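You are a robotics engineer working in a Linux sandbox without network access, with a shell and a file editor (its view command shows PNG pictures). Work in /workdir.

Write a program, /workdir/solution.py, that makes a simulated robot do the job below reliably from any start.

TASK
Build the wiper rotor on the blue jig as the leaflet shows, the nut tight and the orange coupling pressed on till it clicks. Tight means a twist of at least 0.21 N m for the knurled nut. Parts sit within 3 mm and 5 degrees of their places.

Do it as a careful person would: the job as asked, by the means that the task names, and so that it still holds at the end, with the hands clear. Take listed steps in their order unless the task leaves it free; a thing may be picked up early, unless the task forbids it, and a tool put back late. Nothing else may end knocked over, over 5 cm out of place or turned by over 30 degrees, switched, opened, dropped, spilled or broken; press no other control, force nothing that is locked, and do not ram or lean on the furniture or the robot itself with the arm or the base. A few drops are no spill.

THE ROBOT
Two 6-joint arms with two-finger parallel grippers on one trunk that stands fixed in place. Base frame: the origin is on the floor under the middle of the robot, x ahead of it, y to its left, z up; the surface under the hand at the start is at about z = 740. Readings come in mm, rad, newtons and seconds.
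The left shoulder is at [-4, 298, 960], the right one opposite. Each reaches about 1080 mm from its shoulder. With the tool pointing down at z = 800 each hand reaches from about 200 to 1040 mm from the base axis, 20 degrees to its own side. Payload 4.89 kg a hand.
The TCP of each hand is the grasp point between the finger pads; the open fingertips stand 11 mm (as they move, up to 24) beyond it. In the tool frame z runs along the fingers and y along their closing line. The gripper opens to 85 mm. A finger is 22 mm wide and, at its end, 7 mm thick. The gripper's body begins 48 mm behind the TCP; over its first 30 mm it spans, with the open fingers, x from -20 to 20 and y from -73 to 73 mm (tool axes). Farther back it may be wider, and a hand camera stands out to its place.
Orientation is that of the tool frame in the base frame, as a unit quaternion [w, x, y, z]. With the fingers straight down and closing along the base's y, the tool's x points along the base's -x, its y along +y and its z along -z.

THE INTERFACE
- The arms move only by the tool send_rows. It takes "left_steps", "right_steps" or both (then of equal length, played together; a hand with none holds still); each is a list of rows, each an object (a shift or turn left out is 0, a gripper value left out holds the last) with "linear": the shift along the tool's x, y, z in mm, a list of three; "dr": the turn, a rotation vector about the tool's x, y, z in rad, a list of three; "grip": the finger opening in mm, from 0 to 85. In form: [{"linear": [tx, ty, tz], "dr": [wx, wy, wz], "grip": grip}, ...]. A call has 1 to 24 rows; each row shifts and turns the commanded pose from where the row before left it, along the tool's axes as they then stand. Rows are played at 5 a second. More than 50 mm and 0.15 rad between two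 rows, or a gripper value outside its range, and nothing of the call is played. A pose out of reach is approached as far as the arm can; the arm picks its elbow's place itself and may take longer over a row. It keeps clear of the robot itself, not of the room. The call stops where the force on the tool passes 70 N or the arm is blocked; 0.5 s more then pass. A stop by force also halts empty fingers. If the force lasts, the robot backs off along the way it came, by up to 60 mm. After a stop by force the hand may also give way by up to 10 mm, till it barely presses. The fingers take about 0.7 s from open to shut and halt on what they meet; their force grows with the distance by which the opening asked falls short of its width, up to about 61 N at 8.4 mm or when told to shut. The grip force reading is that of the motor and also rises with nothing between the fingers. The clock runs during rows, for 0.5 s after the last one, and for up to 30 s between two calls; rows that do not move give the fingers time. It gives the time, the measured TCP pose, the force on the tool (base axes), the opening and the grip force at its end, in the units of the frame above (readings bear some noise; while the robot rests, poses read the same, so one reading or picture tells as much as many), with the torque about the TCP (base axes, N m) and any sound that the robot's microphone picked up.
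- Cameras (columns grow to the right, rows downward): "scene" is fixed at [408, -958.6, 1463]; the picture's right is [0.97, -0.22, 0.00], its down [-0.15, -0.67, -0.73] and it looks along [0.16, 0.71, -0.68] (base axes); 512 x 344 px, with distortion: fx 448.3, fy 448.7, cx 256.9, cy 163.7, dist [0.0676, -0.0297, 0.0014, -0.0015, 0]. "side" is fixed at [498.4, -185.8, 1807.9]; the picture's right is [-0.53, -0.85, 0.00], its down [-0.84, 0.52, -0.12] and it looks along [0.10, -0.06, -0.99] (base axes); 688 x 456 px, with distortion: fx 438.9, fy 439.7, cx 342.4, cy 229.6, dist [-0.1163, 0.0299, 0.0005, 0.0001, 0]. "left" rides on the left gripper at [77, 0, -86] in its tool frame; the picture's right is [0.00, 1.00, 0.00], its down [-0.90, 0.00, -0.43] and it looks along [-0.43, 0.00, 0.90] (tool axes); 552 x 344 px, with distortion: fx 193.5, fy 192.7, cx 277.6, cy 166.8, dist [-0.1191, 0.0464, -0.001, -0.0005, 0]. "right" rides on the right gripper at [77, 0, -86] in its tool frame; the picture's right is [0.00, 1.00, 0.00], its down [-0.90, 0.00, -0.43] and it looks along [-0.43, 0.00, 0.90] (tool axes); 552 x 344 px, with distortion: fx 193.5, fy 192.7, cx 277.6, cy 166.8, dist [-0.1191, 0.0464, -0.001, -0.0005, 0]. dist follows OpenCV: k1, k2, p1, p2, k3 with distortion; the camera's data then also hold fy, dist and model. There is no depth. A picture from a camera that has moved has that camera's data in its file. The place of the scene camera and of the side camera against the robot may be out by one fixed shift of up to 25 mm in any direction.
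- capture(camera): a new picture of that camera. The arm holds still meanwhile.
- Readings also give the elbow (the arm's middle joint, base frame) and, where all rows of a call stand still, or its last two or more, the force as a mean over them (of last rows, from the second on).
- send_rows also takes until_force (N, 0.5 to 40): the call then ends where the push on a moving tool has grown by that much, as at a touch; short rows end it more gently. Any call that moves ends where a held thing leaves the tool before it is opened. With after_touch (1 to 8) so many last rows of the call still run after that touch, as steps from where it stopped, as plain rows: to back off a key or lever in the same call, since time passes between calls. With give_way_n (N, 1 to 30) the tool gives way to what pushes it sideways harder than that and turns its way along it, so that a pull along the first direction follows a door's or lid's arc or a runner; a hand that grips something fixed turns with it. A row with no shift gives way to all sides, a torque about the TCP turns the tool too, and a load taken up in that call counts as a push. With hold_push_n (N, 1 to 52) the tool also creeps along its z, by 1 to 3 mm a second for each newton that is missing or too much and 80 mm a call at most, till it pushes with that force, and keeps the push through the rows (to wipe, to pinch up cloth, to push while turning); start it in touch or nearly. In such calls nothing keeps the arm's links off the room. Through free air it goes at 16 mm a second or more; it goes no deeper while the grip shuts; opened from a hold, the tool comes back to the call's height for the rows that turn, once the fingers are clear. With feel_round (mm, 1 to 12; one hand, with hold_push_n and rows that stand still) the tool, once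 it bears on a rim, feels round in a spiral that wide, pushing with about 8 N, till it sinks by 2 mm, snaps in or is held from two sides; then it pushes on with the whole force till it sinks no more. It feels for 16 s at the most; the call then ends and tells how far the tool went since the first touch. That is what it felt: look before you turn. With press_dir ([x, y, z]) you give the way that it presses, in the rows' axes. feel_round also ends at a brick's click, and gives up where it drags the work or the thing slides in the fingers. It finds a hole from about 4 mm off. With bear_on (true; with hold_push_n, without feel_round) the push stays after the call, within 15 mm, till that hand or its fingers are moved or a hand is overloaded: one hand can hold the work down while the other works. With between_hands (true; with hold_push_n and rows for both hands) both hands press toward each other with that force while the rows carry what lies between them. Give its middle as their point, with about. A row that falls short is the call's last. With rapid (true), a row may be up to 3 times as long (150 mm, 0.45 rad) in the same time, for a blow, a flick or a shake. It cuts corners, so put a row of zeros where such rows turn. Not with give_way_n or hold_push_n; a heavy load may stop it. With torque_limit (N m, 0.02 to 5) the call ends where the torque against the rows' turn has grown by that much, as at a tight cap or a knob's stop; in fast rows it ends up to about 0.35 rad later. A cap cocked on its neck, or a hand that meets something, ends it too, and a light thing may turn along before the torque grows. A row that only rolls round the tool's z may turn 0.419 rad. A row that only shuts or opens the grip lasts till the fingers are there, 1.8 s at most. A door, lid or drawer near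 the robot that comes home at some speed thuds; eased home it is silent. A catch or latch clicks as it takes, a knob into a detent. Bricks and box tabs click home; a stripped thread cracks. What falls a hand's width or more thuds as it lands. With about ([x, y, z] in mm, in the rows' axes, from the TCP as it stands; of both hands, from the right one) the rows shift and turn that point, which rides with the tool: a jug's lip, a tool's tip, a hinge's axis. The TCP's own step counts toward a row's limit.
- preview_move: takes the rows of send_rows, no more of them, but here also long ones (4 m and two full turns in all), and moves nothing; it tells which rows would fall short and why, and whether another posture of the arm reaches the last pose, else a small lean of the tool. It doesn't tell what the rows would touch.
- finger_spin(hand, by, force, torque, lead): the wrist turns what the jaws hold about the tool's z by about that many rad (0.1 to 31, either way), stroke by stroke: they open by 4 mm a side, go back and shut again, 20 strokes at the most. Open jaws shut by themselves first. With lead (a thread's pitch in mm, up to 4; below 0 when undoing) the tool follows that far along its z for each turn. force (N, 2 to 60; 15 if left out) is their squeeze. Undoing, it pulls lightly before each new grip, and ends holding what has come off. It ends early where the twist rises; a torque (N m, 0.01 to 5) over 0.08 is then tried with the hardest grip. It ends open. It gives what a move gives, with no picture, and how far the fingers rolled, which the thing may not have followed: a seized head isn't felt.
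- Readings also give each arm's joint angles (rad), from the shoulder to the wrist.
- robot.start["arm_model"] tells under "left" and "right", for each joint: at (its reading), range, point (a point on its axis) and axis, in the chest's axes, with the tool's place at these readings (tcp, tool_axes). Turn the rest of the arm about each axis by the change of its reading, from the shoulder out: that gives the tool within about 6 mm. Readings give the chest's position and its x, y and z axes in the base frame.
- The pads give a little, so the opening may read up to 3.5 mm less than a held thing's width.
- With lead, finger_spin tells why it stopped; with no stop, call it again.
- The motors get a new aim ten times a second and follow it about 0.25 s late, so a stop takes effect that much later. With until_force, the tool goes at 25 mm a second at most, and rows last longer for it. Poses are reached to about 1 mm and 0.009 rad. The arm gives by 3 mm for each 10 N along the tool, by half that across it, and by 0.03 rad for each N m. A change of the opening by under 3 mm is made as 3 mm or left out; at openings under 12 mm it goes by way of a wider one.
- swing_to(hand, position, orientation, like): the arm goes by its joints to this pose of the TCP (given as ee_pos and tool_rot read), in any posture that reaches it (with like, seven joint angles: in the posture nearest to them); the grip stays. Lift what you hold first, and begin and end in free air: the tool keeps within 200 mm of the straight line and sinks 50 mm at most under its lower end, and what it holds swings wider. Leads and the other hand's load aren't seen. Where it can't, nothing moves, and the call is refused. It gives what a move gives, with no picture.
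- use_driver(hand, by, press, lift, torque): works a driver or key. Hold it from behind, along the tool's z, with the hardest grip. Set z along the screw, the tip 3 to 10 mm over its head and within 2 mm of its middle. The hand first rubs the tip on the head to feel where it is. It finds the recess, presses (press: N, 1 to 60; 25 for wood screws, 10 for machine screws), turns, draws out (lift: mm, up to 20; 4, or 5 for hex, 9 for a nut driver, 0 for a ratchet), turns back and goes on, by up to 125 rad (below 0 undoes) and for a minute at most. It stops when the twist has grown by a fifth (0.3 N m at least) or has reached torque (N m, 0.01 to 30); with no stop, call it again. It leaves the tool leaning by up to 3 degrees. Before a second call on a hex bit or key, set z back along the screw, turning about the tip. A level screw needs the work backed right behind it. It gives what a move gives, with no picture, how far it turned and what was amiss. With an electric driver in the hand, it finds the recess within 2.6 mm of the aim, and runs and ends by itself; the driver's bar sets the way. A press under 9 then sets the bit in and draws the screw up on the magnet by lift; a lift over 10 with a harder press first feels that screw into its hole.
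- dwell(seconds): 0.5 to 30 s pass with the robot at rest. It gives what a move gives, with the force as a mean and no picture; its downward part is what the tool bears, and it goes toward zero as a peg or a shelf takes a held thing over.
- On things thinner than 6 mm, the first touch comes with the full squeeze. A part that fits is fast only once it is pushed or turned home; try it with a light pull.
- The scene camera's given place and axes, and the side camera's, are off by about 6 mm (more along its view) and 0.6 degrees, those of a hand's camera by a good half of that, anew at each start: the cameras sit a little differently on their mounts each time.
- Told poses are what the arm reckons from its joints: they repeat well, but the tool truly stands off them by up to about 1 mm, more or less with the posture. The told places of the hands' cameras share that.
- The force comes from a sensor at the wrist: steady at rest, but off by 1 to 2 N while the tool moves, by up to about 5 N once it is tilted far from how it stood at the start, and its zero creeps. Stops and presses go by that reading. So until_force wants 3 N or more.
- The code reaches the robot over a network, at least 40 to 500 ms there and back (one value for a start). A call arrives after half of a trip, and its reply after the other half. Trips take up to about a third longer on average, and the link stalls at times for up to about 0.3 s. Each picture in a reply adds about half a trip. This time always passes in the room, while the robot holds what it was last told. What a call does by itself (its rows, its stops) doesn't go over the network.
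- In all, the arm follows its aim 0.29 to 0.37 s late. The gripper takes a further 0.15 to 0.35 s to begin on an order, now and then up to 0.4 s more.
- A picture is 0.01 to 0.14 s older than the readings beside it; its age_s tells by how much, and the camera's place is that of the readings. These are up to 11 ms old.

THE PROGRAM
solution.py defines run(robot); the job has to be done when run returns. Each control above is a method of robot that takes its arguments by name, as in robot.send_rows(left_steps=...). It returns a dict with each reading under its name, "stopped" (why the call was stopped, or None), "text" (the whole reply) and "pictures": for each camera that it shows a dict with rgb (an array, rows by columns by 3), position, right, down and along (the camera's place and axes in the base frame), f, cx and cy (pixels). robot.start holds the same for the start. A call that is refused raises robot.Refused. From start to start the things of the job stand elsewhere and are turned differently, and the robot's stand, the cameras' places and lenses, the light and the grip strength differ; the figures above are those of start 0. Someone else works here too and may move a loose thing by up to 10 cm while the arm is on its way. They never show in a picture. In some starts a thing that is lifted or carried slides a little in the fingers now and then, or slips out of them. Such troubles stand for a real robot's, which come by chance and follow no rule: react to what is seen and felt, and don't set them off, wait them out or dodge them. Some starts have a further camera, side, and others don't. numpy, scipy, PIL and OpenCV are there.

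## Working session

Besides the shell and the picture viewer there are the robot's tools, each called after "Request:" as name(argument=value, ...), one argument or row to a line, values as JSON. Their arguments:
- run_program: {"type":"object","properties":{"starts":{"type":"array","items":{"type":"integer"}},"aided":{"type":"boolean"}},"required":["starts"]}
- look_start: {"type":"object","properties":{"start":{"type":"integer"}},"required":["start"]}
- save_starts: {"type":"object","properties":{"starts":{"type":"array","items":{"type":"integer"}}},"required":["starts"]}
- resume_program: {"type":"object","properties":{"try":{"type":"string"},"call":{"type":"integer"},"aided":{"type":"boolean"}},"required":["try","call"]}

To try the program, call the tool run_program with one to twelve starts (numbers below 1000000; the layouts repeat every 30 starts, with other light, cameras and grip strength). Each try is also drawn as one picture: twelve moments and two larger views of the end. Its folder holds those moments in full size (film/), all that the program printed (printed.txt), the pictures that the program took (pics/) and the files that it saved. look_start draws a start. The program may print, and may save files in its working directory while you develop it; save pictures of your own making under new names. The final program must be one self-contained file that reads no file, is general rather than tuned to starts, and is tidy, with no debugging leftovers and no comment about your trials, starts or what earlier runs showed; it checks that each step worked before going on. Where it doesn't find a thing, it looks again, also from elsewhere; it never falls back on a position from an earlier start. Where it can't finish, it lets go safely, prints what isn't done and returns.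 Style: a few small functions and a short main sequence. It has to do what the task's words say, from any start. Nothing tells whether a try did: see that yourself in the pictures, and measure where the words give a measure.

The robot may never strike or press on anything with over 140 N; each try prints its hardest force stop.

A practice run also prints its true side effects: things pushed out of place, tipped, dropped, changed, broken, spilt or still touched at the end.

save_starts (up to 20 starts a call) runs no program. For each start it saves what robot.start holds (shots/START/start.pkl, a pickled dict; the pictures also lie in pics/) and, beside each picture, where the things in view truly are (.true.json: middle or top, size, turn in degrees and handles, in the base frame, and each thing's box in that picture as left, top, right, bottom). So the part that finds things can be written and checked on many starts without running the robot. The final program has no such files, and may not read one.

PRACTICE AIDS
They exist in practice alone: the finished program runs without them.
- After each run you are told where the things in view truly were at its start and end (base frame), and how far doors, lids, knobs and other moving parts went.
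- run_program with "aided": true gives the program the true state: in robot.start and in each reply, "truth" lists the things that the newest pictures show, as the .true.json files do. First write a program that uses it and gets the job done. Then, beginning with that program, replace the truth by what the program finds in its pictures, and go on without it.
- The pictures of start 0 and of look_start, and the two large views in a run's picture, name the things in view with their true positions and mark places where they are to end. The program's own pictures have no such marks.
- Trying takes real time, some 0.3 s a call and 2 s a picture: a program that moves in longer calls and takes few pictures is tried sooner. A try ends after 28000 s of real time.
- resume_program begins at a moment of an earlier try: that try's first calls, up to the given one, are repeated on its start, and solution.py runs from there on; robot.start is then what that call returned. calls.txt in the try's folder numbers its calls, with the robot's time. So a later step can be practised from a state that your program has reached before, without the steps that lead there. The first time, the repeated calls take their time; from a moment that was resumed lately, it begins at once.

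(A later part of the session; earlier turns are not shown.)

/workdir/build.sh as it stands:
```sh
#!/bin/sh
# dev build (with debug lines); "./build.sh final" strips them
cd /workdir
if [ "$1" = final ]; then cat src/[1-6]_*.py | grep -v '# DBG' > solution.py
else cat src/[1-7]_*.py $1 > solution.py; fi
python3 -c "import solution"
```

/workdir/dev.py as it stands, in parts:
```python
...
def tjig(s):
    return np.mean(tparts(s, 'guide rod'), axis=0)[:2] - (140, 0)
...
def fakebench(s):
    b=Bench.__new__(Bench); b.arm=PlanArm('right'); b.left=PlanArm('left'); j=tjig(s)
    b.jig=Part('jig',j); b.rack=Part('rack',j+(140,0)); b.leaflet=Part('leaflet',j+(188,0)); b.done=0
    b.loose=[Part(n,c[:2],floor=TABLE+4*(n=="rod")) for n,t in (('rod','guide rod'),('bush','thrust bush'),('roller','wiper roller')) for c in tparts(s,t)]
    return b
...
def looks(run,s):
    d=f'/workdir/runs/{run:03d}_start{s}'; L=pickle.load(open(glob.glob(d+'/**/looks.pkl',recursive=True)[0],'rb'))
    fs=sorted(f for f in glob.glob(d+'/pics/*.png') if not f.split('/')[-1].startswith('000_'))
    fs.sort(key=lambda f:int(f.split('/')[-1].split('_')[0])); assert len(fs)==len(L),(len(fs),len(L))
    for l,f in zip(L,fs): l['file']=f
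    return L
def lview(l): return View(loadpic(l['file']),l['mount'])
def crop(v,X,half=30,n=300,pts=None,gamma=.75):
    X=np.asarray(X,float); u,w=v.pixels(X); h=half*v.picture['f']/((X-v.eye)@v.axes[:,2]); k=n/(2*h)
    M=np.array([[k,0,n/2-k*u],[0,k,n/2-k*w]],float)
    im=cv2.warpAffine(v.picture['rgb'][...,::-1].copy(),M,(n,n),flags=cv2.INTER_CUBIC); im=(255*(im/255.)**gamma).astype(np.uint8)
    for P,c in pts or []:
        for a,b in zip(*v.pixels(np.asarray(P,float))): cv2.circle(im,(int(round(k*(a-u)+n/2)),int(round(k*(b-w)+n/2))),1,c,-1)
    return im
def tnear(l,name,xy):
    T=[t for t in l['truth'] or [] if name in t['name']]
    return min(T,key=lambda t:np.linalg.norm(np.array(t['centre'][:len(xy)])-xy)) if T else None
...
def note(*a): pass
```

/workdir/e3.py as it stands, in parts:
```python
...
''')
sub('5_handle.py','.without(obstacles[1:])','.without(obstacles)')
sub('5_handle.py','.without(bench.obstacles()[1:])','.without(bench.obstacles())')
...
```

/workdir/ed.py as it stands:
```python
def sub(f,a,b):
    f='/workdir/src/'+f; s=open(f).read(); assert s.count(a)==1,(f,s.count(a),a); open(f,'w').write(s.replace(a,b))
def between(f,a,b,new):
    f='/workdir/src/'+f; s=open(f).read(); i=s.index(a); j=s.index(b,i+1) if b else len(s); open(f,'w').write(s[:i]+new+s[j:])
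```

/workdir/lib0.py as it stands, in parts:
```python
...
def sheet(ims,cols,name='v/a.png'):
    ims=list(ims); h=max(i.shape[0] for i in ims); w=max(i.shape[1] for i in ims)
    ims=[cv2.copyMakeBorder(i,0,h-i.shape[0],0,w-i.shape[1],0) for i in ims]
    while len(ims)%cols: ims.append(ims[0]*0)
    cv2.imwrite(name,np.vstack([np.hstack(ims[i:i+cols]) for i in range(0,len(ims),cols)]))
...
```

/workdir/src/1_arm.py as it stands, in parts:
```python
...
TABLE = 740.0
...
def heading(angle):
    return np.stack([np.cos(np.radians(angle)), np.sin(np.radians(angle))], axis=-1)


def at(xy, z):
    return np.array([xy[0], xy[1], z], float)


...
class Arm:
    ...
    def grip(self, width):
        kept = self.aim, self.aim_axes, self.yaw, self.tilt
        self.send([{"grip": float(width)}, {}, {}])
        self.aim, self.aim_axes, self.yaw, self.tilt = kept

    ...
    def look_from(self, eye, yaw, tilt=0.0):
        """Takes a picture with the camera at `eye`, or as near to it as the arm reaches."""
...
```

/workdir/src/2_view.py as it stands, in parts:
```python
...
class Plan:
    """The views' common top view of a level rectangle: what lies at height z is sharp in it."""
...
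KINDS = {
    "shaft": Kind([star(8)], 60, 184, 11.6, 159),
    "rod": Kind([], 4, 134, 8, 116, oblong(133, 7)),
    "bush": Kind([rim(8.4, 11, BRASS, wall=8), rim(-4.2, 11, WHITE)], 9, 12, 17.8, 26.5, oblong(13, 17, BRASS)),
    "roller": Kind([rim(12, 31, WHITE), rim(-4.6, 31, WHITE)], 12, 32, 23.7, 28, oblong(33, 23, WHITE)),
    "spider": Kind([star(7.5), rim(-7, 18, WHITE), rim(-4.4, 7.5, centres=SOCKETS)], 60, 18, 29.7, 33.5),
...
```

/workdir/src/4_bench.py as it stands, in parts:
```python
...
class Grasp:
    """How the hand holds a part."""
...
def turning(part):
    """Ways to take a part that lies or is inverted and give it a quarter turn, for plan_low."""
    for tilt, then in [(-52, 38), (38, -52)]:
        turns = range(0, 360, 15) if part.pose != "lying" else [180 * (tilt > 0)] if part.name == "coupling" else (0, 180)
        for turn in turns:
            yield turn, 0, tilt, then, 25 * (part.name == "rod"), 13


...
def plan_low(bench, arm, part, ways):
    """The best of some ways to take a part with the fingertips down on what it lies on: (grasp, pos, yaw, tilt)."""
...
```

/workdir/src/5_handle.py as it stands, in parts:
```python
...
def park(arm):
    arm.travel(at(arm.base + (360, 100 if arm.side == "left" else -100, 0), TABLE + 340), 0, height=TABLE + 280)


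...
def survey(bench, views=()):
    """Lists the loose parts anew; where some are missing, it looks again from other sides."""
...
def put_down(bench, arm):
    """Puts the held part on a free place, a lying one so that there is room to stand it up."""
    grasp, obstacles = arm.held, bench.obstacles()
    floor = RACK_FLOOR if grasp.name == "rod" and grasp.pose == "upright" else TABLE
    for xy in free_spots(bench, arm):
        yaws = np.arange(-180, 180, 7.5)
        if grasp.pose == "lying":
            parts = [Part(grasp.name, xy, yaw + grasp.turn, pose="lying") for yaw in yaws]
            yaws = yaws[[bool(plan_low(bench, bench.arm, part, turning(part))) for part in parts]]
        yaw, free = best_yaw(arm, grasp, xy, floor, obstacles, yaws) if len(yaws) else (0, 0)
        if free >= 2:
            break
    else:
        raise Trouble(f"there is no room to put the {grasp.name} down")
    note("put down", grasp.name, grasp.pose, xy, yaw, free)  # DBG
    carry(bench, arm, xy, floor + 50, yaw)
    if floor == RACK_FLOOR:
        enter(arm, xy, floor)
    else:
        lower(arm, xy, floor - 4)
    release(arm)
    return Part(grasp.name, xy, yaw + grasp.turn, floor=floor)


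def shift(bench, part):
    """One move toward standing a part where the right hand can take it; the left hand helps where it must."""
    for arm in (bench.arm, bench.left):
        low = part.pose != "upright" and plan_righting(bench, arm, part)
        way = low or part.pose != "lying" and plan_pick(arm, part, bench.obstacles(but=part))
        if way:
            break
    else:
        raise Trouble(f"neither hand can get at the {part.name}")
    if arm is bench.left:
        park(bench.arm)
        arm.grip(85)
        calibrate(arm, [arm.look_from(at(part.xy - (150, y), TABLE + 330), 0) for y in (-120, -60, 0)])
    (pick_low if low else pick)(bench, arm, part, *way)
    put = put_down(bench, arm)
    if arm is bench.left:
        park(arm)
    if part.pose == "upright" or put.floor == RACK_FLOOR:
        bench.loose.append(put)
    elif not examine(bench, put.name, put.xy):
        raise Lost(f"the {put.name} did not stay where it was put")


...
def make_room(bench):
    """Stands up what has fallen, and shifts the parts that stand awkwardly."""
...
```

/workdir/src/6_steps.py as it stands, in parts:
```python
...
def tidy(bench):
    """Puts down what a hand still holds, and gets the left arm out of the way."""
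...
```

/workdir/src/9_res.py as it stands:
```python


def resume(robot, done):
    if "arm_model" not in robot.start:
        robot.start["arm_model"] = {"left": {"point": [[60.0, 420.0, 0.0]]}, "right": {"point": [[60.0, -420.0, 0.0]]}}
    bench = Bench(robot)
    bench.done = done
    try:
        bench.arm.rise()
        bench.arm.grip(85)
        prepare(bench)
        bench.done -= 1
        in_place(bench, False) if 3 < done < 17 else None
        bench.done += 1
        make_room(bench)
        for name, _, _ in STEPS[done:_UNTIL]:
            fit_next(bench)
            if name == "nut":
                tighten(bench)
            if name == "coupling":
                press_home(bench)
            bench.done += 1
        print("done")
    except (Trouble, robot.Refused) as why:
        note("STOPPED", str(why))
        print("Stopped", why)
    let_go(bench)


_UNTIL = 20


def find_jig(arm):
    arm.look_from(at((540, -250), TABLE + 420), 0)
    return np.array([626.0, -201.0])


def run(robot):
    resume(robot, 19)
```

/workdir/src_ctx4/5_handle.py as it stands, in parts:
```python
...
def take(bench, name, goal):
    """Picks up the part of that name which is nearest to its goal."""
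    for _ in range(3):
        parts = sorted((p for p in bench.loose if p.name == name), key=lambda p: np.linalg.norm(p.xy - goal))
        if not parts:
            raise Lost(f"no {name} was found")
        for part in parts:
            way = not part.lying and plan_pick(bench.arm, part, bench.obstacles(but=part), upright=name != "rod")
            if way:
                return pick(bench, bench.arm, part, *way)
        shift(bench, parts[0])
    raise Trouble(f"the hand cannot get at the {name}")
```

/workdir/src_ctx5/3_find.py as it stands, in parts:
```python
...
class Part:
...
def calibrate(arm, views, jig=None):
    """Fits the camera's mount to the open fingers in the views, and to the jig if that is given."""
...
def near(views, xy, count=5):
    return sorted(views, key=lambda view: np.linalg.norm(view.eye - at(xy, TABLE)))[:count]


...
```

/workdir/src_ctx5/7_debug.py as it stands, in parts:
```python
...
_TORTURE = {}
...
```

View /workdir/v/a.png

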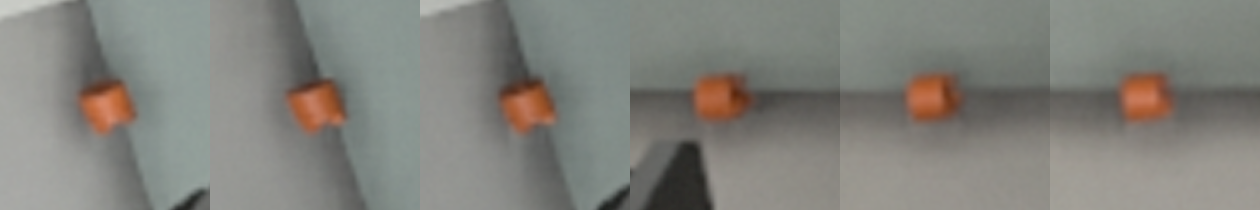

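```bash
cd /workdir; cat > e4.py <<'E'
from ed import *
sub('5_handle.py','''            parts = [Part(grasp.name, xy, yaw + grasp.turn, pose="lying") for yaw in yaws]
            yaws = yaws[[bool(plan_low(bench, bench.arm, part, turning(part))) for part in parts]]
''','''            parts = [Part(grasp.name, xy + 12 * (-1) ** k * heading(yaw + grasp.turn + 90), yaw + grasp.turn, pose="lying")
                     for k, yaw in enumerate(yaws)]
            good = [bool(plan_low(bench, bench.arm, part, turning(part))) for part in parts]
            yaws = yaws[np.all([np.roll(good, k) for k in range(-2, 3)], axis=0)]
''')
sub('5_handle.py','''"""Puts the held part on a free place, a lying one so that there is room to stand it up."""''','''"""Puts the held part on a free place, a lying one so that there is room to stand it up even if it rolls."""''')
sub('5_handle.py','''        park(bench.arm)
        arm.grip(85)
        calibrate(arm, [arm.look_from(at(part.xy - (150, y), TABLE + 330), 0) for y in (-120, -60, 0)])
''','''        park(bench.arm)
    if arm is bench.left and not low:
        arm.grip(85)
        calibrate(arm, [arm.look_from(at(bench.jig.xy + (x, 280), TABLE + 330), 0) for x in (-270, -210, -150)])
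''')
sub('9_res.py','''        make_room(bench)
''','''        for _ in range(3):
            try:
                make_room(bench)
                break
            except Lost as why:
                note("LOST", str(why)); tidy(bench); survey(bench)
''')
E
python3 e4.py; cat > t38.py <<'E'
from dev import *
import time
class Stop(Exception): pass
def carry(bench,arm,xy,foot,yaw): raise Stop(xy,yaw)
rng=np.random.default_rng(0)
for s in (0,6,11,17,26):
  for name in ('roller','coupling','rod'):
    b=fakebench(s); b.done=8; b.loose=[p for p in b.loose if p.name=='roller']
    L=looks(19,6) if 0 else None
    p=Plan.__new__(Plan); p.low=b.jig.xy-(330,520); p.scale=5.0; p.colour=np.zeros((126,198,3)); b.bare=p
    for side in ('arm','left'):
        arm=getattr(b,side); arm.pos=at(b.jig.xy+((30,-60) if side=='arm' else (200,330)),830)
        arm.held=Grasp(name,KINDS[name].width,15,np.array([0,0,24.]),0,'lying'); t0=time.time()
        try: put_down(b,arm)
        except Stop as e: print(s,name,side,e.args[0]-b.jig.xy,e.args[1],round(time.time()-t0,1),end=' | ')
        except Trouble as e: print(s,name,side,e,round(time.time()-t0,1),end=' | ')
    print()
E
python3 t38.py
```

```text
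Traceback (most recent call last):
  File "/workdir/t38.py", line 14, in <module>
    try: put_down(b,arm)
         ~~~~~~~~^^^^^^^
  File "<string>", line 1062, in put_down
  File "<string>", line 980, in carry
  File "<string>", line 123, in route
AttributeError: 'PlanArm' object has no attribute 'aim'
```

```bash
cd /workdir; sed -i 's/^rng=np/import dev; dev.carry=carry\nrng=np/' t38.py; python3 t38.py
```

```text
0 roller arm [ -70. -180.] -15.0 0.8 | 0 roller left [ 30. 240.] -52.5 6.3 | 
0 coupling arm [ -50. -160.] -15.0 0.8 | 0 coupling left [ 10. 280.] 120.0 5.1 | 
0 rod arm [-170.   60.] 7.5 0.8 | 0 rod left [ 30. 260.] -52.5 2.8 | 
6 roller arm [ -90. -140.] -45.0 1.0 | 6 roller left [-50. 160.] -67.5 3.0 | 
6 coupling arm [ -90. -140.] -52.5 0.5 | 6 coupling left [-90. 240.] 120.0 2.2 | 
6 rod arm [-130. -140.] -7.5 0.5 | 6 rod left [-70. 220.] -52.5 2.4 | 
11 roller arm [ -30. -180.] -22.5 0.9 | 11 roller left [170. 320.] -52.5 2.6 | 
11 coupling arm [ -70. -140.] -7.5 0.6 | 11 coupling left [150. 340.] 120.0 2.3 | 
11 rod arm [ 30. 180.] 15.0 0.8 | 11 rod left [170. 320.] -52.5 1.3 | 
17 roller arm [ -70. -140.] -7.5 0.7 | 17 roller left [ 90. 280.] -52.5 2.6 | 
17 coupling arm [ -70. -140.] -60.0 0.6 | 17 coupling left [110. 240.] 120.0 2.0 | 
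17 rod arm [ -90. -160.] -7.5 0.6 | 17 rod left [ 90. 280.] -52.5 1.6 | 
26 roller arm [ -10. -240.] -67.5 0.5 | 26 roller left [-50. 160.] -67.5 3.1 | 
26 coupling arm [ -10. -240.] -82.5 0.5 | 26 coupling left [-90. 240.] 120.0 2.9 | 
26 rod arm [ -30. -260.] -60.0 1.1 | 26 rod left [-70. 220.] -52.5 3.7 | 
```

```bash
cd /workdir; cat > src/9_torture.py <<'E'


_TORTURE.update(shaft=[1, 1], spider=[1, 1], disc=[1, 1], rod=[0, 1])
E
./build.sh src/9_torture.py
```

```text
(no output)
```

Request:
run_program(
  starts=[122,123,125,127,128,144,145,149],
  aided=true,
)

```text
start 122: the program ran to its end; ended at 261 s after 190 calls; force stops 0; side effects: none; picture: runs/026_start122/film.png
truly, at the start (base frame, mm): rotor shaft middle [590.0, -140.0, 832.0], turned 141.0 degrees; guide rod middle [865.0, -205.0, 811.0], turned -90.0 degrees; thrust bush middle [859.0, -370.0, 746.0], turned 67.0 degrees; wiper roller middle [685.0, -489.0, 756.0], turned 71.0 degrees; wiper roller middle [820.0, -229.0, 756.0], turned 15.0 degrees; wiper roller middle [556.0, -348.0, 756.0], turned 137.0 degrees; guide rod middle [865.0, -250.0, 811.0], turned -90.0 degrees; thrust bush middle [676.0, -544.0, 746.0], turned -76.0 degrees; wiper roller middle [827.0, -603.0, 756.0], turned 67.0 degrees; wiper roller middle [710.0, -370.0, 756.0], turned -159.0 degrees; wiper roller middle [809.0, -543.0, 756.0], turned 3.0 degrees; guide rod middle [865.0, -295.0, 811.0], turned -90.0 degrees; thrust bush middle [864.0, -124.0, 746.0], turned 57.0 degrees; wiper roller middle [663.0, -614.0, 756.0], turned 69.0 degrees; wiper roller middle [768.0, -341.0, 756.0], turned -44.0 degrees; wiper roller middle [611.0, -617.0, 756.0], turned 92.0 degrees
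truly, at the end (base frame, mm): rotor shaft middle [616.0, -175.0, 835.0], turned 141.0 degrees; guide rod middle [865.0, -205.0, 811.0], turned -90.0 degrees; thrust bush middle [859.0, -370.0, 746.0], turned 67.0 degrees; wiper roller middle [685.0, -489.0, 756.0], turned 71.0 degrees; wiper roller middle [795.0, -410.0, 756.0], turned -8.0 degrees; wiper roller middle [556.0, -348.0, 756.0], turned 137.0 degrees; guide rod middle [865.0, -250.0, 811.0], turned -90.0 degrees; thrust bush middle [676.0, -544.0, 746.0], turned -76.0 degrees; wiper roller middle [827.0, -603.0, 756.0], turned 67.0 degrees; wiper roller middle [710.0, -370.0, 756.0], turned -159.0 degrees; wiper roller middle [809.0, -543.0, 756.0], turned 3.0 degrees; guide rod middle [865.0, -295.0, 811.0], turned -90.0 degrees; thrust bush middle [864.0, -124.0, 746.0], turned 57.0 degrees; wiper roller middle [663.0, -614.0, 756.0], turned 69.0 degrees; wiper roller middle [768.0, -341.0, 756.0], turned -44.0 degrees; wiper roller middle [611.0, -617.0, 756.0], turned 92.0 degrees
It seems that the shaft was let fall for practice; looking again.
Stopped: no shaft was found.  Not done: shaft, rod, rod, rod, bush, bush, bush, roller, roller, roller, roller, roller, roller, roller, roller, roller, spider, disc, nut, coupling

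start 123: the program ran to its end; ended at 562 s after 425 calls; force stops 0; side effects: none; picture: runs/026_start123/film.png
truly, at the start (base frame, mm): rotor shaft middle [384.0, -195.0, 832.0], turned 95.0 degrees; guide rod middle [765.0, -255.0, 811.0], turned -90.0 degrees; thrust bush middle [428.0, -702.0, 746.0], turned -107.0 degrees; wiper roller middle [540.0, -176.0, 756.0], turned 149.0 degrees; wiper roller middle [510.0, -578.0, 756.0], turned -46.0 degrees; wiper roller middle [563.0, -538.0, 756.0], turned -67.0 degrees; guide rod middle [765.0, -300.0, 811.0], turned -90.0 degrees; thrust bush middle [554.0, -455.0, 746.0], turned -16.0 degrees; wiper roller middle [673.0, -426.0, 756.0], turned 121.0 degrees; wiper roller middle [613.0, -395.0, 756.0], turned 117.0 degrees; wiper roller middle [719.0, -479.0, 756.0], turned -164.0 degrees; guide rod middle [765.0, -345.0, 811.0], turned -90.0 degrees; thrust bush middle [588.0, -122.0, 746.0], turned 151.0 degrees; wiper roller middle [652.0, -534.0, 756.0], turned 96.0 degrees; wiper roller middle [660.0, -626.0, 756.0], turned -85.0 degrees; wiper roller middle [487.0, -512.0, 756.0], turned 116.0 degrees
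truly, at the end (base frame, mm): rotor shaft middle [619.0, -289.0, 842.0], turned 30.0 degrees; guide rod middle [630.0, -271.0, 761.0], turned -96.0 degrees; thrust bush middle [428.0, -702.0, 746.0], turned -107.0 degrees; wiper roller middle [540.0, -176.0, 756.0], turned 149.0 degrees; wiper roller middle [510.0, -578.0, 756.0], turned -46.0 degrees; wiper roller middle [563.0, -538.0, 756.0], turned -67.0 degrees; guide rod middle [668.0, -302.0, 821.0], turned -45.0 degrees; thrust bush middle [554.0, -455.0, 746.0], turned -16.0 degrees; wiper roller middle [673.0, -426.0, 756.0], turned 121.0 degrees; wiper roller middle [495.0, -399.0, 756.0], turned -161.0 degrees; wiper roller middle [719.0, -479.0, 756.0], turned -164.0 degrees; guide rod middle [598.0, -254.0, 821.0], turned -105.0 degrees; thrust bush middle [588.0, -122.0, 746.0], turned 151.0 degrees; wiper roller middle [652.0, -534.0, 756.0], turned 96.0 degrees; wiper roller middle [660.0, -626.0, 756.0], turned -85.0 degrees; wiper roller middle [487.0, -512.0, 756.0], turned 116.0 degrees
It seems that the rod was let fall for practice; looking again.
The rod is not in its place; looking again.
Stopped: no rod was found.  Not done: rod, bush, bush, bush, roller, roller, roller, roller, roller, roller, roller, roller, roller, spider, disc, nut, coupling

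start 125: the program ran to its end; ended at 1884 s after 1257 calls; force stops 0; side effects: none; picture: runs/026_start125/film.png
truly, at the start (base frame, mm): rotor shaft middle [606.0, -55.0, 832.0], turned 73.0 degrees; guide rod middle [765.0, -155.0, 811.0], turned -90.0 degrees; thrust bush middle [424.0, -189.0, 746.0], turned -50.0 degrees; wiper roller middle [715.0, -86.0, 756.0], turned 159.0 degrees; wiper roller middle [632.0, -387.0, 756.0], turned 96.0 degrees; wiper roller middle [432.0, -387.0, 756.0], turned -95.0 degrees; guide rod middle [765.0, -200.0, 811.0], turned -90.0 degrees; thrust bush middle [680.0, -359.0, 746.0], turned -138.0 degrees; wiper roller middle [539.0, -398.0, 756.0], turned -157.0 degrees; wiper roller middle [713.0, -138.0, 756.0], turned -21.0 degrees; wiper roller middle [655.0, -519.0, 756.0], turned -45.0 degrees; guide rod middle [765.0, -245.0, 811.0], turned -90.0 degrees; thrust bush middle [417.0, -443.0, 746.0], turned -105.0 degrees; wiper roller middle [563.0, -603.0, 756.0], turned -5.0 degrees; wiper roller middle [500.0, -323.0, 756.0], turned 67.0 degrees; wiper roller middle [635.0, -469.0, 756.0], turned -109.0 degrees
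truly, at the end (base frame, mm): rotor shaft middle [620.0, -190.0, 842.0], turned 30.0 degrees; guide rod middle [602.0, -159.0, 821.0], turned -119.0 degrees; thrust bush middle [602.0, -159.0, 772.0], turned 21.0 degrees; wiper roller middle [602.0, -159.0, 794.0], turned -128.0 degrees; wiper roller middle [674.0, -201.0, 826.0], turned 125.0 degrees; wiper roller middle [601.0, -241.0, 826.0], turned -175.0 degrees; guide rod middle [674.0, -200.0, 821.0], turned -128.0 degrees; thrust bush middle [673.0, -200.0, 772.0], turned -128.0 degrees; wiper roller middle [602.0, -159.0, 826.0], turned -41.0 degrees; wiper roller middle [673.0, -200.0, 794.0], turned 143.0 degrees; wiper roller middle [602.0, -158.0, 858.0], turned -47.0 degrees; guide rod middle [601.0, -241.0, 821.0], turned -69.0 degrees; thrust bush middle [601.0, -241.0, 772.0], turned -162.0 degrees; wiper roller middle [601.0, -241.0, 858.0], turned 54.0 degrees; wiper roller middle [601.0, -241.0, 794.0], turned -25.0 degrees; wiper roller middle [673.0, -200.0, 858.0], turned -88.0 degrees
It seems that the shaft was let fall for practice; looking again.
It seems that the spider was let fall for practice; looking again.
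It seems that the spider was let fall for practice; looking again.
It seems that the spider did not go into its place; looking again.
It seems that the disc was let fall for practice; looking again.
It seems that something is in the way at the disc; looking again.
It seems that something is in the way at the disc; looking again.
It seems that something is in the way at the disc; looking again.
It seems that something is in the way at the disc; looking again.
It seems that something is in the way at the disc; looking again.
It seems that something is in the way at the disc; looking again.
It seems that something is in the way at the disc; looking again.
It seems that something is in the way at the disc; looking again.
It seems that something is in the way at the disc; looking again.
Stopped: the disc could not be fitted.  Not done: disc, nut, coupling

start 127: the program ran to its end; ended at 505 s after 262 calls; force stops 0; side effects: none; picture: runs/026_start127/film.png
truly, at the start (base frame, mm): rotor shaft middle [524.0, 163.0, 832.0], turned 36.0 degrees; guide rod middle [765.0, -155.0, 811.0], turned -90.0 degrees; thrust bush middle [841.0, -388.0, 746.0], turned -83.0 degrees; wiper roller middle [652.0, -301.0, 756.0], turned 102.0 degrees; wiper roller middle [787.0, -493.0, 756.0], turned -110.0 degrees; wiper roller middle [661.0, -594.0, 756.0], turned 24.0 degrees; guide rod middle [765.0, -200.0, 811.0], turned -90.0 degrees; thrust bush middle [710.0, -89.0, 746.0], turned -6.0 degrees; wiper roller middle [512.0, -313.0, 756.0], turned 63.0 degrees; wiper roller middle [488.0, -379.0, 756.0], turned 169.0 degrees; wiper roller middle [759.0, -416.0, 756.0], turned -26.0 degrees; guide rod middle [765.0, -245.0, 811.0], turned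 -90.0 degrees; thrust bush middle [388.0, -207.0, 746.0], turned -27.0 degrees; wiper roller middle [654.0, -79.0, 756.0], turned -143.0 degrees; wiper roller middle [537.0, -503.0, 756.0], turned 27.0 degrees; wiper roller middle [627.0, -510.0, 756.0], turned 68.0 degrees
truly, at the end (base frame, mm): rotor shaft middle [620.0, -190.0, 842.0], turned 30.0 degrees; guide rod middle [574.0, -160.0, 757.0], turned -127.0 degrees; thrust bush middle [841.0, -388.0, 746.0], turned -83.0 degrees; wiper roller middle [652.0, -301.0, 756.0], turned 102.0 degrees; wiper roller middle [787.0, -493.0, 756.0], turned -110.0 degrees; wiper roller middle [661.0, -594.0, 756.0], turned 24.0 degrees; guide rod middle [669.0, -203.0, 821.0], turned -127.0 degrees; thrust bush middle [710.0, -89.0, 746.0], turned -6.0 degrees; wiper roller middle [512.0, -313.0, 756.0], turned 63.0 degrees; wiper roller middle [488.0, -379.0, 756.0], turned 169.0 degrees; wiper roller middle [759.0, -416.0, 756.0], turned -26.0 degrees; guide rod middle [597.0, -161.0, 821.0], turned -113.0 degrees; thrust bush middle [388.0, -207.0, 746.0], turned -27.0 degrees; wiper roller middle [654.0, -79.0, 756.0], turned -143.0 degrees; wiper roller middle [537.0, -503.0, 756.0], turned 27.0 degrees; wiper roller middle [627.0, -510.0, 756.0], turned 68.0 degrees
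It seems that the rod was let fall for practice; looking again.
Stopped: no rod was found.  Not done: rod, bush, bush, bush, roller, roller, roller, roller, roller, roller, roller, roller, roller, spider, disc, nut, coupling

start 128: the program ran to its end; ended at 1926 s after 1331 calls; force stops 0; side effects: none; picture: runs/026_start128/film.png
truly, at the start (base frame, mm): rotor shaft middle [564.0, -88.0, 832.0], turned 134.0 degrees; guide rod middle [815.0, -155.0, 811.0], turned -90.0 degrees; thrust bush middle [574.0, -440.0, 746.0], turned 86.0 degrees; wiper roller middle [437.0, -482.0, 756.0], turned -137.0 degrees; wiper roller middle [510.0, -442.0, 756.0], turned 4.0 degrees; wiper roller middle [769.0, -293.0, 756.0], turned 69.0 degrees; guide rod middle [815.0, -200.0, 811.0], turned -90.0 degrees; thrust bush middle [674.0, -464.0, 746.0], turned 30.0 degrees; wiper roller middle [758.0, -361.0, 756.0], turned -11.0 degrees; wiper roller middle [525.0, -241.0, 756.0], turned 26.0 degrees; wiper roller middle [576.0, -275.0, 756.0], turned -143.0 degrees; guide rod middle [815.0, -245.0, 811.0], turned -90.0 degrees; thrust bush middle [822.0, -343.0, 746.0], turned -164.0 degrees; wiper roller middle [476.0, -236.0, 756.0], turned -146.0 degrees; wiper roller middle [654.0, -531.0, 756.0], turned 150.0 degrees; wiper roller middle [685.0, -411.0, 756.0], turned -1.0 degrees
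truly, at the end (base frame, mm): rotor shaft middle [669.0, -210.0, 842.0], turned 150.0 degrees; guide rod middle [651.0, -158.0, 821.0], turned -127.0 degrees; thrust bush middle [652.0, -158.0, 772.0], turned -149.0 degrees; wiper roller middle [650.0, -242.0, 858.0], turned -84.0 degrees; wiper roller middle [722.0, -200.0, 858.0], turned 34.0 degrees; wiper roller middle [723.0, -200.0, 794.0], turned 92.0 degrees; guide rod middle [723.0, -200.0, 821.0], turned -128.0 degrees; thrust bush middle [651.0, -241.0, 772.0], turned -52.0 degrees; wiper roller middle [723.0, -200.0, 826.0], turned 19.0 degrees; wiper roller middle [652.0, -242.0, 794.0], turned -86.0 degrees; wiper roller middle [652.0, -158.0, 794.0], turned -39.0 degrees; guide rod middle [651.0, -241.0, 821.0], turned -68.0 degrees; thrust bush middle [723.0, -200.0, 772.0], turned -143.0 degrees; wiper roller middle [651.0, -159.0, 826.0], turned -58.0 degrees; wiper roller middle [650.0, -158.0, 858.0], turned 149.0 degrees; wiper roller middle [652.0, -241.0, 826.0], turned -83.0 degrees
It seems that the rod was let fall for practice; looking again.
It seems that the roller is no longer where it was; looking again.
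It seems that the spider was let fall for practice; looking again.
It seems that the spider was let fall for practice; looking again.
It seems that the disc was let fall for practice; looking again.
It seems that something is in the way at the disc; looking again.
It seems that something is in the way at the disc; looking again.
It seems that something is in the way at the disc; looking again.
It seems that something is in the way at the disc; looking again.
It seems that something is in the way at the disc; looking again.
It seems that something is in the way at the disc; looking again.
It seems that something is in the way at the disc; looking again.
It seems that something is in the way at the disc; looking again.
It seems that something is in the way at the disc; looking again.
Stopped: the disc could not be fitted.  Not done: disc, nut, coupling

start 144: the program ran to its end; ended at 1714 s after 1057 calls; force stops 0; side effects: none; picture: runs/026_start144/film.png
truly, at the start (base frame, mm): rotor shaft middle [658.0, -41.0, 832.0], turned 179.0 degrees; guide rod middle [865.0, -155.0, 811.0], turned -90.0 degrees; thrust bush middle [664.0, -439.0, 746.0], turned -109.0 degrees; wiper roller middle [631.0, -499.0, 756.0], turned -176.0 degrees; wiper roller middle [683.0, -292.0, 756.0], turned -172.0 degrees; wiper roller middle [532.0, -312.0, 756.0], turned 135.0 degrees; guide rod middle [865.0, -200.0, 811.0], turned -90.0 degrees; thrust bush middle [846.0, -361.0, 746.0], turned 103.0 degrees; wiper roller middle [763.0, -101.0, 756.0], turned 169.0 degrees; wiper roller middle [628.0, -292.0, 756.0], turned -159.0 degrees; wiper roller middle [613.0, -366.0, 756.0], turned -144.0 degrees; guide rod middle [865.0, -245.0, 811.0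], turned -90.0 degrees; thrust bush middle [742.0, -341.0, 746.0], turned -90.0 degrees; wiper roller middle [752.0, -588.0, 756.0], turned -148.0 degrees; wiper roller middle [819.0, -290.0, 756.0], turned 89.0 degrees; wiper roller middle [683.0, -581.0, 756.0], turned 95.0 degrees
truly, at the end (base frame, mm): rotor shaft middle [719.0, -210.0, 842.0], turned 149.0 degrees; guide rod middle [702.0, -158.0, 821.0], turned -119.0 degrees; thrust bush middle [701.0, -241.0, 772.0], turned 158.0 degrees; wiper roller middle [773.0, -199.0, 858.0], turned -146.0 degrees; wiper roller middle [701.0, -158.0, 794.0], turned -137.0 degrees; wiper roller middle [701.0, -241.0, 826.0], turned 38.0 degrees; guide rod middle [773.0, -200.0, 821.0], turned -132.0 degrees; thrust bush middle [701.0, -158.0, 772.0], turned -167.0 degrees; wiper roller middle [773.0, -200.0, 794.0], turned -75.0 degrees; wiper roller middle [702.0, -241.0, 794.0], turned 95.0 degrees; wiper roller middle [701.0, -158.0, 826.0], turned -32.0 degrees; guide rod middle [701.0, -241.0, 821.0], turned -65.0 degrees; thrust bush middle [773.0, -200.0, 772.0], turned -41.0 degrees; wiper roller middle [702.0, -241.0, 858.0], turned -102.0 degrees; wiper roller middle [773.0, -199.0, 826.0], turned 110.0 degrees; wiper roller middle [701.0, -158.0, 858.0], turned 108.0 degrees
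It seems that the shaft slipped out of the fingers; looking again.
It seems that the shaft was let fall for practice; looking again.
It seems that the rod did not go into its place; looking again.
It seems that the spider was let fall for practice; looking again.
It seems that the spider was let fall for practice; looking again.
It seems that the disc was let fall for practice; looking again.
The rotor is built, the nut is tight and the coupling has clicked.

start 145: the program ran to its end; ended at 275 s after 160 calls; force stops 0; side effects: none; picture: runs/026_start145/film.png
truly, at the start (base frame, mm): rotor shaft middle [596.0, 52.0, 832.0], turned -97.0 degrees; guide rod middle [865.0, -255.0, 811.0], turned -90.0 degrees; thrust bush middle [651.0, -487.0, 746.0], turned -34.0 degrees; wiper roller middle [701.0, -441.0, 756.0], turned 129.0 degrees; wiper roller middle [781.0, -443.0, 756.0], turned -98.0 degrees; wiper roller middle [640.0, -419.0, 756.0], turned -145.0 degrees; guide rod middle [865.0, -300.0, 811.0], turned -90.0 degrees; thrust bush middle [664.0, -562.0, 746.0], turned 125.0 degrees; wiper roller middle [812.0, -388.0, 756.0], turned 46.0 degrees; wiper roller middle [905.0, -608.0, 756.0], turned -37.0 degrees; wiper roller middle [699.0, -653.0, 756.0], turned -148.0 degrees; guide rod middle [865.0, -345.0, 811.0], turned -90.0 degrees; thrust bush middle [788.0, -500.0, 746.0], turned 150.0 degrees; wiper roller middle [634.0, -280.0, 756.0], turned 35.0 degrees; wiper roller middle [844.0, -619.0, 756.0], turned 36.0 degrees; wiper roller middle [589.0, -347.0, 756.0], turned -120.0 degrees
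truly, at the end (base frame, mm): rotor shaft middle [741.0, -314.0, 846.0], turned -86.0 degrees; guide rod middle [865.0, -255.0, 811.0], turned -90.0 degrees; thrust bush middle [651.0, -487.0, 746.0], turned -34.0 degrees; wiper roller middle [701.0, -441.0, 756.0], turned 129.0 degrees; wiper roller middle [781.0, -443.0, 756.0], turned -98.0 degrees; wiper roller middle [640.0, -419.0, 756.0], turned -145.0 degrees; guide rod middle [865.0, -300.0, 811.0], turned -90.0 degrees; thrust bush middle [664.0, -562.0, 746.0], turned 125.0 degrees; wiper roller middle [812.0, -388.0, 756.0], turned 46.0 degrees; wiper roller middle [905.0, -608.0, 756.0], turned -37.0 degrees; wiper roller middle [699.0, -653.0, 756.0], turned -148.0 degrees; guide rod middle [865.0, -345.0, 811.0], turned -90.0 degrees; thrust bush middle [788.0, -500.0, 746.0], turned 150.0 degrees; wiper roller middle [634.0, -280.0, 756.0], turned 35.0 degrees; wiper roller middle [844.0, -619.0, 756.0], turned 36.0 degrees; wiper roller middle [589.0, -347.0, 756.0], turned -120.0 degrees
It seems that the shaft was let fall for practice; looking again.
Stopped: no shaft was found.  Not done: shaft, rod, rod, rod, bush, bush, bush, roller, roller, roller, roller, roller, roller, roller, roller, roller, spider, disc, nut, coupling

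start 149: the program ran to its end; ended at 2264 s after 1196 calls; force stops 0; side effects: none; picture: runs/026_start149/film.png
truly, at the start (base frame, mm): rotor shaft middle [538.0, -175.0, 832.0], turned -135.0 degrees; guide rod middle [865.0, -205.0, 811.0], turned -90.0 degrees; thrust bush middle [840.0, -489.0, 746.0], turned -171.0 degrees; wiper roller middle [854.0, -427.0, 756.0], turned 4.0 degrees; wiper roller middle [585.0, -612.0, 756.0], turned -3.0 degrees; wiper roller middle [773.0, -513.0, 756.0], turned 153.0 degrees; guide rod middle [865.0, -250.0, 811.0], turned -90.0 degrees; thrust bush middle [812.0, -89.0, 746.0], turned 15.0 degrees; wiper roller middle [689.0, -391.0, 756.0], turned -120.0 degrees; wiper roller middle [646.0, -327.0, 756.0], turned -11.0 degrees; wiper roller middle [687.0, -480.0, 756.0], turned -119.0 degrees; guide rod middle [865.0, -295.0, 811.0], turned -90.0 degrees; thrust bush middle [607.0, -534.0, 746.0], turned 137.0 degrees; wiper roller middle [463.0, -345.0, 756.0], turned -98.0 degrees; wiper roller middle [873.0, -534.0, 756.0], turned 6.0 degrees; wiper roller middle [697.0, -575.0, 756.0], turned 41.0 degrees
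truly, at the end (base frame, mm): rotor shaft middle [737.0, -250.0, 842.0], turned -91.0 degrees; guide rod middle [701.0, -208.0, 821.0], turned 79.0 degrees; thrust bush middle [701.0, -209.0, 772.0], turned -69.0 degrees; wiper roller middle [773.0, -251.0, 826.0], turned 39.0 degrees; wiper roller middle [701.0, -293.0, 858.0], turned 58.0 degrees; wiper roller middle [702.0, -291.0, 826.0], turned 68.0 degrees; guide rod middle [773.0, -250.0, 821.0], turned -136.0 degrees; thrust bush middle [773.0, -250.0, 772.0], turned 44.0 degrees; wiper roller middle [702.0, -209.0, 794.0], turned -5.0 degrees; wiper roller middle [773.0, -251.0, 794.0], turned -46.0 degrees; wiper roller middle [702.0, -292.0, 794.0], turned 157.0 degrees; guide rod middle [701.0, -292.0, 821.0], turned -68.0 degrees; thrust bush middle [701.0, -291.0, 772.0], turned 73.0 degrees; wiper roller middle [701.0, -209.0, 826.0], turned 10.0 degrees; wiper roller middle [773.0, -250.0, 858.0], turned 26.0 degrees; wiper roller middle [701.0, -208.0, 858.0], turned 48.0 degrees
It seems that the rod was let fall for practice; looking again.
It seems that the hand did not get to its place; looking again.
It seems that the fingers did not close on the bush; looking again.
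It seems that the spider was let fall for practice; looking again.
It seems that the spider did not go into its place; looking again.
It seems that the disc was let fall for practice; looking again.
The rotor is built, the nut is tight and the coupling has clicked.
```

```bash
cd /workdir
grep -H TORTURE runs/026_*/log.txt | sed 's/runs.026_start//; s/.log.txt//' | tr '\n' ';'; python3 -c "
from dev import *
ims=[]
for s,name in ((122,'shaft'),(145,'shaft'),(123,'rod'),(127,'rod'),(125,'disc'),(128,'disc')):
    L=looks(26,s); j=tjig(s)
    if name=='disc':
        H=[l for l in L if l['tag'] and l['tag'][0]=='hover'][-1]; X=at(H['tag'][2],750); print(H['tag'],tnear(H,'disc',X[:2]))
        S=[lview(l) for l in L if l['tag'] and l['tag'][0]=='survey'][-7:]
        ims+=[crop(lview(H),X,75,315),crop(near(S,X[:2]+(0,-200))[0],X,75,315)]
    else:
        S=[lview(l) for l in L if l['tag'] and l['tag'][0]=='round'][-6:]; X=at(j+((-70,50) if s==122 else (0,0)),770)
        ims+=[crop(S[k],X,115,315) for k in (0,3)]
sheet(ims,4)"
```

```text
122:#89 TORTURE shaft [690.2, -215.2, 954.2];123:#130 TORTURE rod [765.2, -253.7, 928.6];125:#61 TORTURE shaft [625.8, -199.4, 946.8];125:#529 TORTURE spider [652.4, -7.0, 828.7];125:#586 TORTURE spider [646.3, -77.5, 993.2];125:#773 TORTURE disc [635.2, -181.1, 986.7];127:#139 TORTURE rod [636.1, -157.9, 929.1];128:#115 TORTURE rod [684.3, -156.9, 963.7];128:#696 TORTURE spider [585.9, -6.2, 837.8];128:#754 TORTURE spider [643.2, -134.9, 992.7];128:#837 TORTURE disc [708.4, -98.2, 947.3];144:#146 TORTURE shaft [725.0, -199.1, 946.6];144:#813 TORTURE spider [628.4, -97.8, 837.9];144:#870 TORTURE spider [630.7, -97.6, 993.6];144:#967 TORTURE disc [725.2, -198.4, 980.1];145:#59 TORTURE shaft [723.8, -299.1, 946.6];149:#129 TORTURE rod [735.0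, -208.0, 928.7];149:#836 TORTURE spider [725.5, -250.0, 992.4];149:#1042 TORTURE disc [757.2, -66.3, 822.7];('hover', 'disc', array([738.12, -66.79]), 0) None
('hover', 'disc', array([707.56, -98.31]), 0) None
```

View /workdir/v/a.png

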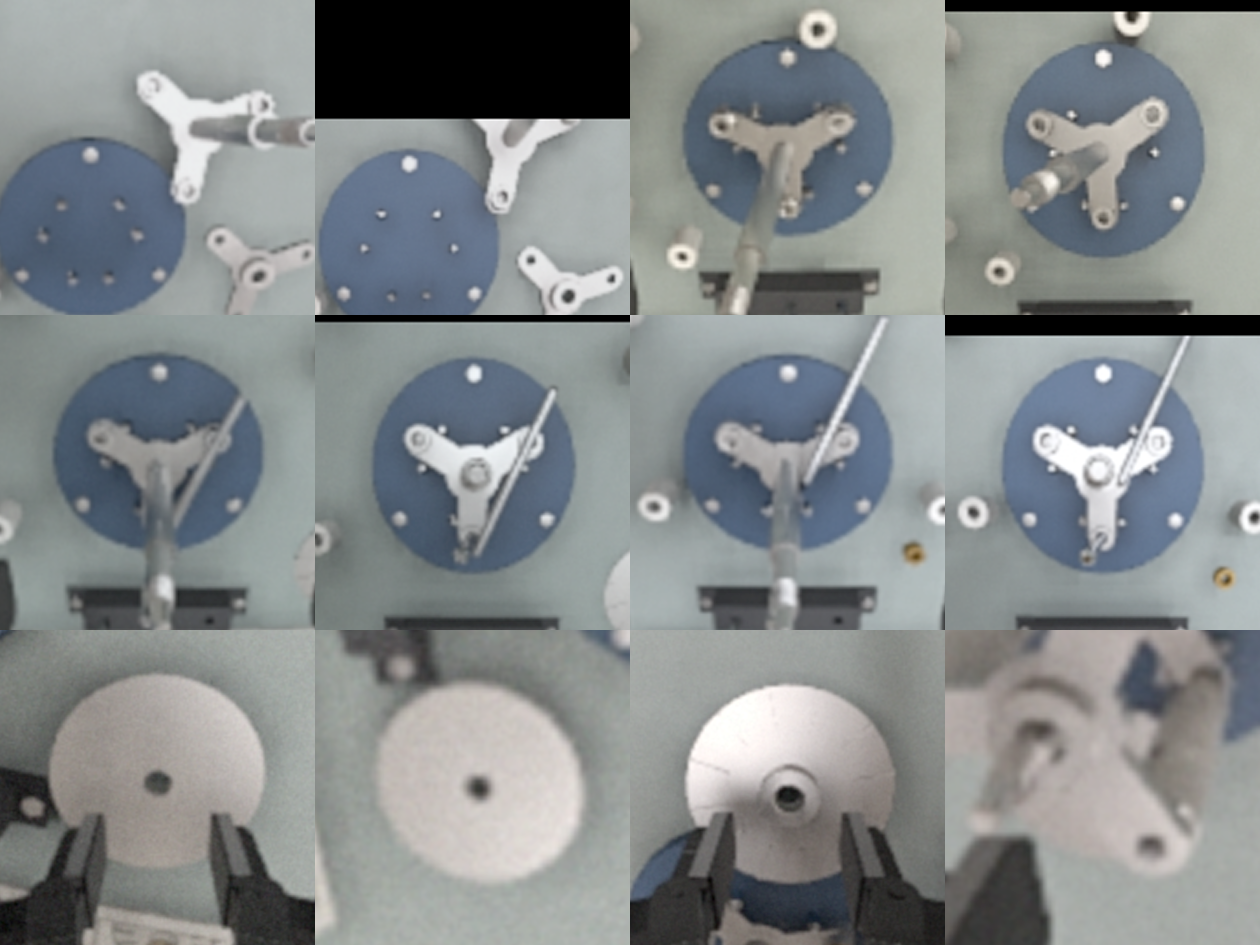

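```bash
cd /workdir; f() { grep -v "TOUCH\|found\|stem\|examined.*coupling" | sed -e 's/left_[a-z_ ]*: [^|]*|//g; s/right_ft[^|]*|//g' | cut -c1-$1; }; echo 149; grep -B12 -A1 "did not get" runs/026_start149/log.txt | f 520 | tail -9; grep -B3 "did not close" runs/026_start149/log.txt | f 200; echo spider; grep -B32 "spider did not go" runs/026_start149/log.txt | f 130 | head -14; echo 125;  grep -B32 "spider did not go" runs/026_start125/log.txt | f 130 | head -12; echo 144; grep -B75 "rod did not go" runs/026_start144/log.txt | f 130 | head -14; echo 123; awk '/TORTURE/{f=1} f' runs/026_start123/log.txt | f 170 | head -32
```

```text
149
#264 examined [555.74, -190.22] 850.0 rod/L [ 563.7 -191.5] yaw 8.2 sc 0.49
#264 pick low rod/L [ 563.7 -191.5] yaw 8.2 sc 0.49 [527.9, -196.68, 767.68] 8.16 38 -52 8
#269 gripped [527.7, -196.8, 766.0] [-0.2, -0.12, -1.68] 8.1 31.7 [2.4, 3.8, 3.7]
#271 put down rod upright [866.18, -250.04] 97.5 34.94
#274     TEXT time: 514.5 |         right_ee_pos: [696.1, -212.7, 1061.5] | right_tool_rot: [-0.391, -0.403, 0.803, -0.199] |   right_grip_width: 8.1 | right_grip_force: 32.2 | right_joint angles: [0.288, 1.155, 0.0, 0.021, 0.38, 2.066, -0.429] | right_elbow: [431.1, -303.1, 1130.9] | right hand out of reach, approached as far as the arm can: row 4 (row 4: joint 3 at its end (1 is at the shoulder); short by 8.0 mm and 0.035 rad) | right joints allow a turn about the tool's z of: [3.491, -2.618] | chest position: [-
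#275     TEXT time: 515.7 |         right_ee_pos: [706.7, -215.2, 1061.1] | right_tool_rot: [-0.383, -0.427, 0.792, -0.21] |   right_grip_width: 8.1 | right_grip_force: 31.7 | right_joint angles: [0.291, 1.157, 0.0, 0.021, 0.408, 2.105, -0.476] | right_elbow: [430.9, -302.0, 1130.0] | right hand out of reach, approached as far as the arm can: row 1 (row 1: joint 3 at its end (1 is at the shoulder); short by 14.0 mm and 0.052 rad) | right joints allow a turn about the tool's z of: [3.491, -2.443] | chest position: [
#276     TEXT time: 517.4 |         right_ee_pos: [717.0, -216.4, 1060.6] | right_tool_rot: [-0.374, -0.447, 0.782, -0.22] |   right_grip_width: 8.1 | right_grip_force: 32.0 | right_joint angles: [0.295, 1.141, 0.0, 0.059, 0.459, 2.138, -0.518] | right_elbow: [428.0, -301.3, 1137.1] | right hand out of reach, approached as far as the arm can: row 1 (row 1: joint 3 at its end (1 is at the shoulder); short by 12.0 mm and 0.052 rad) | right joints allow a turn about the tool's z of: [3.491, -2.443] | chest position: [
#276 LOST the hand did not get to its place
#276 put down rod upright [866.18, -250.04] 97.5 34.94
#401 STEP 4 bush 0 737.0
#405 hover bush [812.84, -88.94] [-0.27, 0.24] 0.9 yaw 15.0 tilt 0
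#408 gripped [813.4, -88.7, 767.1] [0.56, 0.24, 0.6] 12.7 0.0 [0.6, 0.8, 1.9]
#409 LOST the fingers did not close on the bush
spider
#854 in place spider [-0.7, 0.1] 0.35 0.31
#854 tips [-1.16, -2.27] 0.61 [0.14, -1.85] 0.67 [-0.38, -0.7] 0.68
#882 straighten 0 [-0.93, -1.81]
#894 hover spider [705.18, -126.37] [1.31, 0.94] 0.49 yaw 45.0 tilt 0
#897 gripped [705.8, -126.4, 777.3] [0.62, -0.03, 3.8] 30.0 23.6 [-1.2, 0.7, 10.7]
#897 present spider 31.0 7.94
#905 lowered [725.71, -249.85, 918.6] aim [725.74, -250.22] 874.0
#908 lowered [727.47, -248.74, 884.4] aim [727.45, -249.19] 874.0
#911 lowered [724.97, -250.39, 885.4] aim [724.02, -251.25] 874.0
#914 lowered [724.55, -249.22, 885.2] aim [724.71, -248.51] 874.0
#917 lowered [726.16, -250.11, 885.0] aim [726.77, -251.94] 874.0
#920 lowered [728.12, -249.26, 885.6] aim [728.74, -248.42] 874.0
#923 lowered [724.75, -250.56, 886.7] aim [722.74, -252.02] 874.0
#926 lowered [725.98, -248.25, 885.2] aim [726.58, -246.83] 874.0
125
#596 in place spider [-1.18, -1.07] -0.8 0.29
#604 in place spider [-1.05, -0.66] -0.8 0.29
#604 tips [-0.21, 0.02] 0.59 [-1.05, 0.41] 0.67 [-0.82, 0.39] 0.62
#636 hover spider [655.98, -73.95] [1.72, 0.02] 0.46 yaw 22.5 tilt 0
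#639 gripped [656.7, -73.6, 776.6] [0.72, 0.35, 3.1] 30.0 65.6 [0.8, 1.8, 7.1]
#639 present spider 31.57 7.83
#647 lowered [625.77, -199.34, 919.3] aim [625.62, -199.29] 874.0
#650 lowered [627.33, -198.93, 901.1] aim [627.32, -198.24] 874.0
#653 lowered [625.46, -199.58, 900.7] aim [623.92, -200.34] 874.0
#656 lowered [625.15, -198.88, 887.6] aim [624.57, -197.59] 874.0
#659 lowered [626.43, -199.65, 886.4] aim [626.67, -200.99] 874.0
#662 lowered [627.65, -198.59, 892.4] aim [628.6, -197.46] 874.0
144
#86 gripped [658.0, -27.9, 898.7] [-0.26, -0.57, -0.3] 11.5 42.6 [-1.0, -1.3, 0.9]
#86 present shaft -7.07 99.0
#87     right [658.4, -27.6, 956.1] F [-0.1, -0.1, -0.3] w 5.5 [] stopped in row 3 (right hand): the held thing left the tool
#87 LOST the shaft slipped out of the fingers
#98 in place shaft [-0.62, 0.31] -0.11 0.19
#106 in place shaft [0.97, -0.34] -1.9 0.19
#106 tips
#138 hover shaft [652.57, -26.45] [0.43, 0.67] 0.74 yaw 22.5 tilt 0
#141 gripped [653.0, -27.0, 899.0] [0.43, -0.55, 0.0] 11.5 42.5 [-0.3, -0.7, 0.5]
#141 present shaft -8.92 99.0
#146 TORTURE shaft [725.0, -199.1, 946.6]
#146 LOST the shaft was let fall for practice
#157 in place shaft [-1.25, 0.88] 0.41 0.44
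#157 tips
123
#130 TORTURE rod [765.2, -253.7, 928.6]
#130 LOST the rod was let fall for practice
#141 in place rod rod [ 608.3 -269.8] yaw 0.0 sc 0.39 [7.2, -12.0] 7.02
#149 in place rod rod [ 615.1 -256.2] yaw 0.0 sc 0.44 [14.0, 1.6] 10.6
#149 tips [-8.8, -7.2] 0.64
#183 gripped [769.3, -252.4, 859.0] [-0.11, -0.86, -1.0] 8.2 45.2 [-0.7, -3.8, 0.1]
#183 present rod -22.5 11.19
#191 lowered [601.55, -257.77, 765.1] aim [601.12, -257.78] 752.0
#196 captive [False, False]
#199 lowered [603.38, -258.51, 764.7] aim [602.96, -258.55] 752.0
#204 captive [False, False]
#207 lowered [599.65, -256.77, 764.8] aim [599.27, -257.02] 752.0
#212 captive [False, False]
#215 lowered [602.37, -256.42, 764.9] aim [601.88, -255.93] 752.0
#220 captive [False, False]
#223 lowered [601.17, -259.62, 764.8] aim [600.35, -259.63] 752.0
#228 captive [False, False]
#231 lowered [604.47, -258.52, 764.4] aim [604.35, -259.12] 752.0
#236 captive [False, False]
#239 lowered [597.69, -255.95, 752.9] aim [597.88, -256.44] 752.0
#251 in place rod rod [ 603.7 -268.8] yaw 0.0 sc 0.41 [2.6, -11.0] 10.35
#259 in place rod rod [ 615.3 -252.8] yaw 0.0 sc 0.44 [14.2, 5.0] 12.87
#259 tips [-8.8, -8.0] 0.6
#269 in place rod rod [ 602.3 -268. ] yaw 0.0 sc 0.40 [1.2, -10.2] 10.47
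#277 in place rod rod [ 614.1 -252.4] yaw 0.0 sc 0.44 [13.0, 5.4] 10.34
#277 tips [-9.0, -7.8] 0.61
#334 hints
#352 hints
#358 gripped [765.2, -344.0, 860.2] [0.15, -0.46, 0.2] 8.2 45.8 [0.3, -1.3, 0.4]
#358 present rod -22.5 11.19
#366 lowered [600.77, -257.66, 774.0] aim [601.12, -257.78] 752.0
#371 captive [False, False]
```

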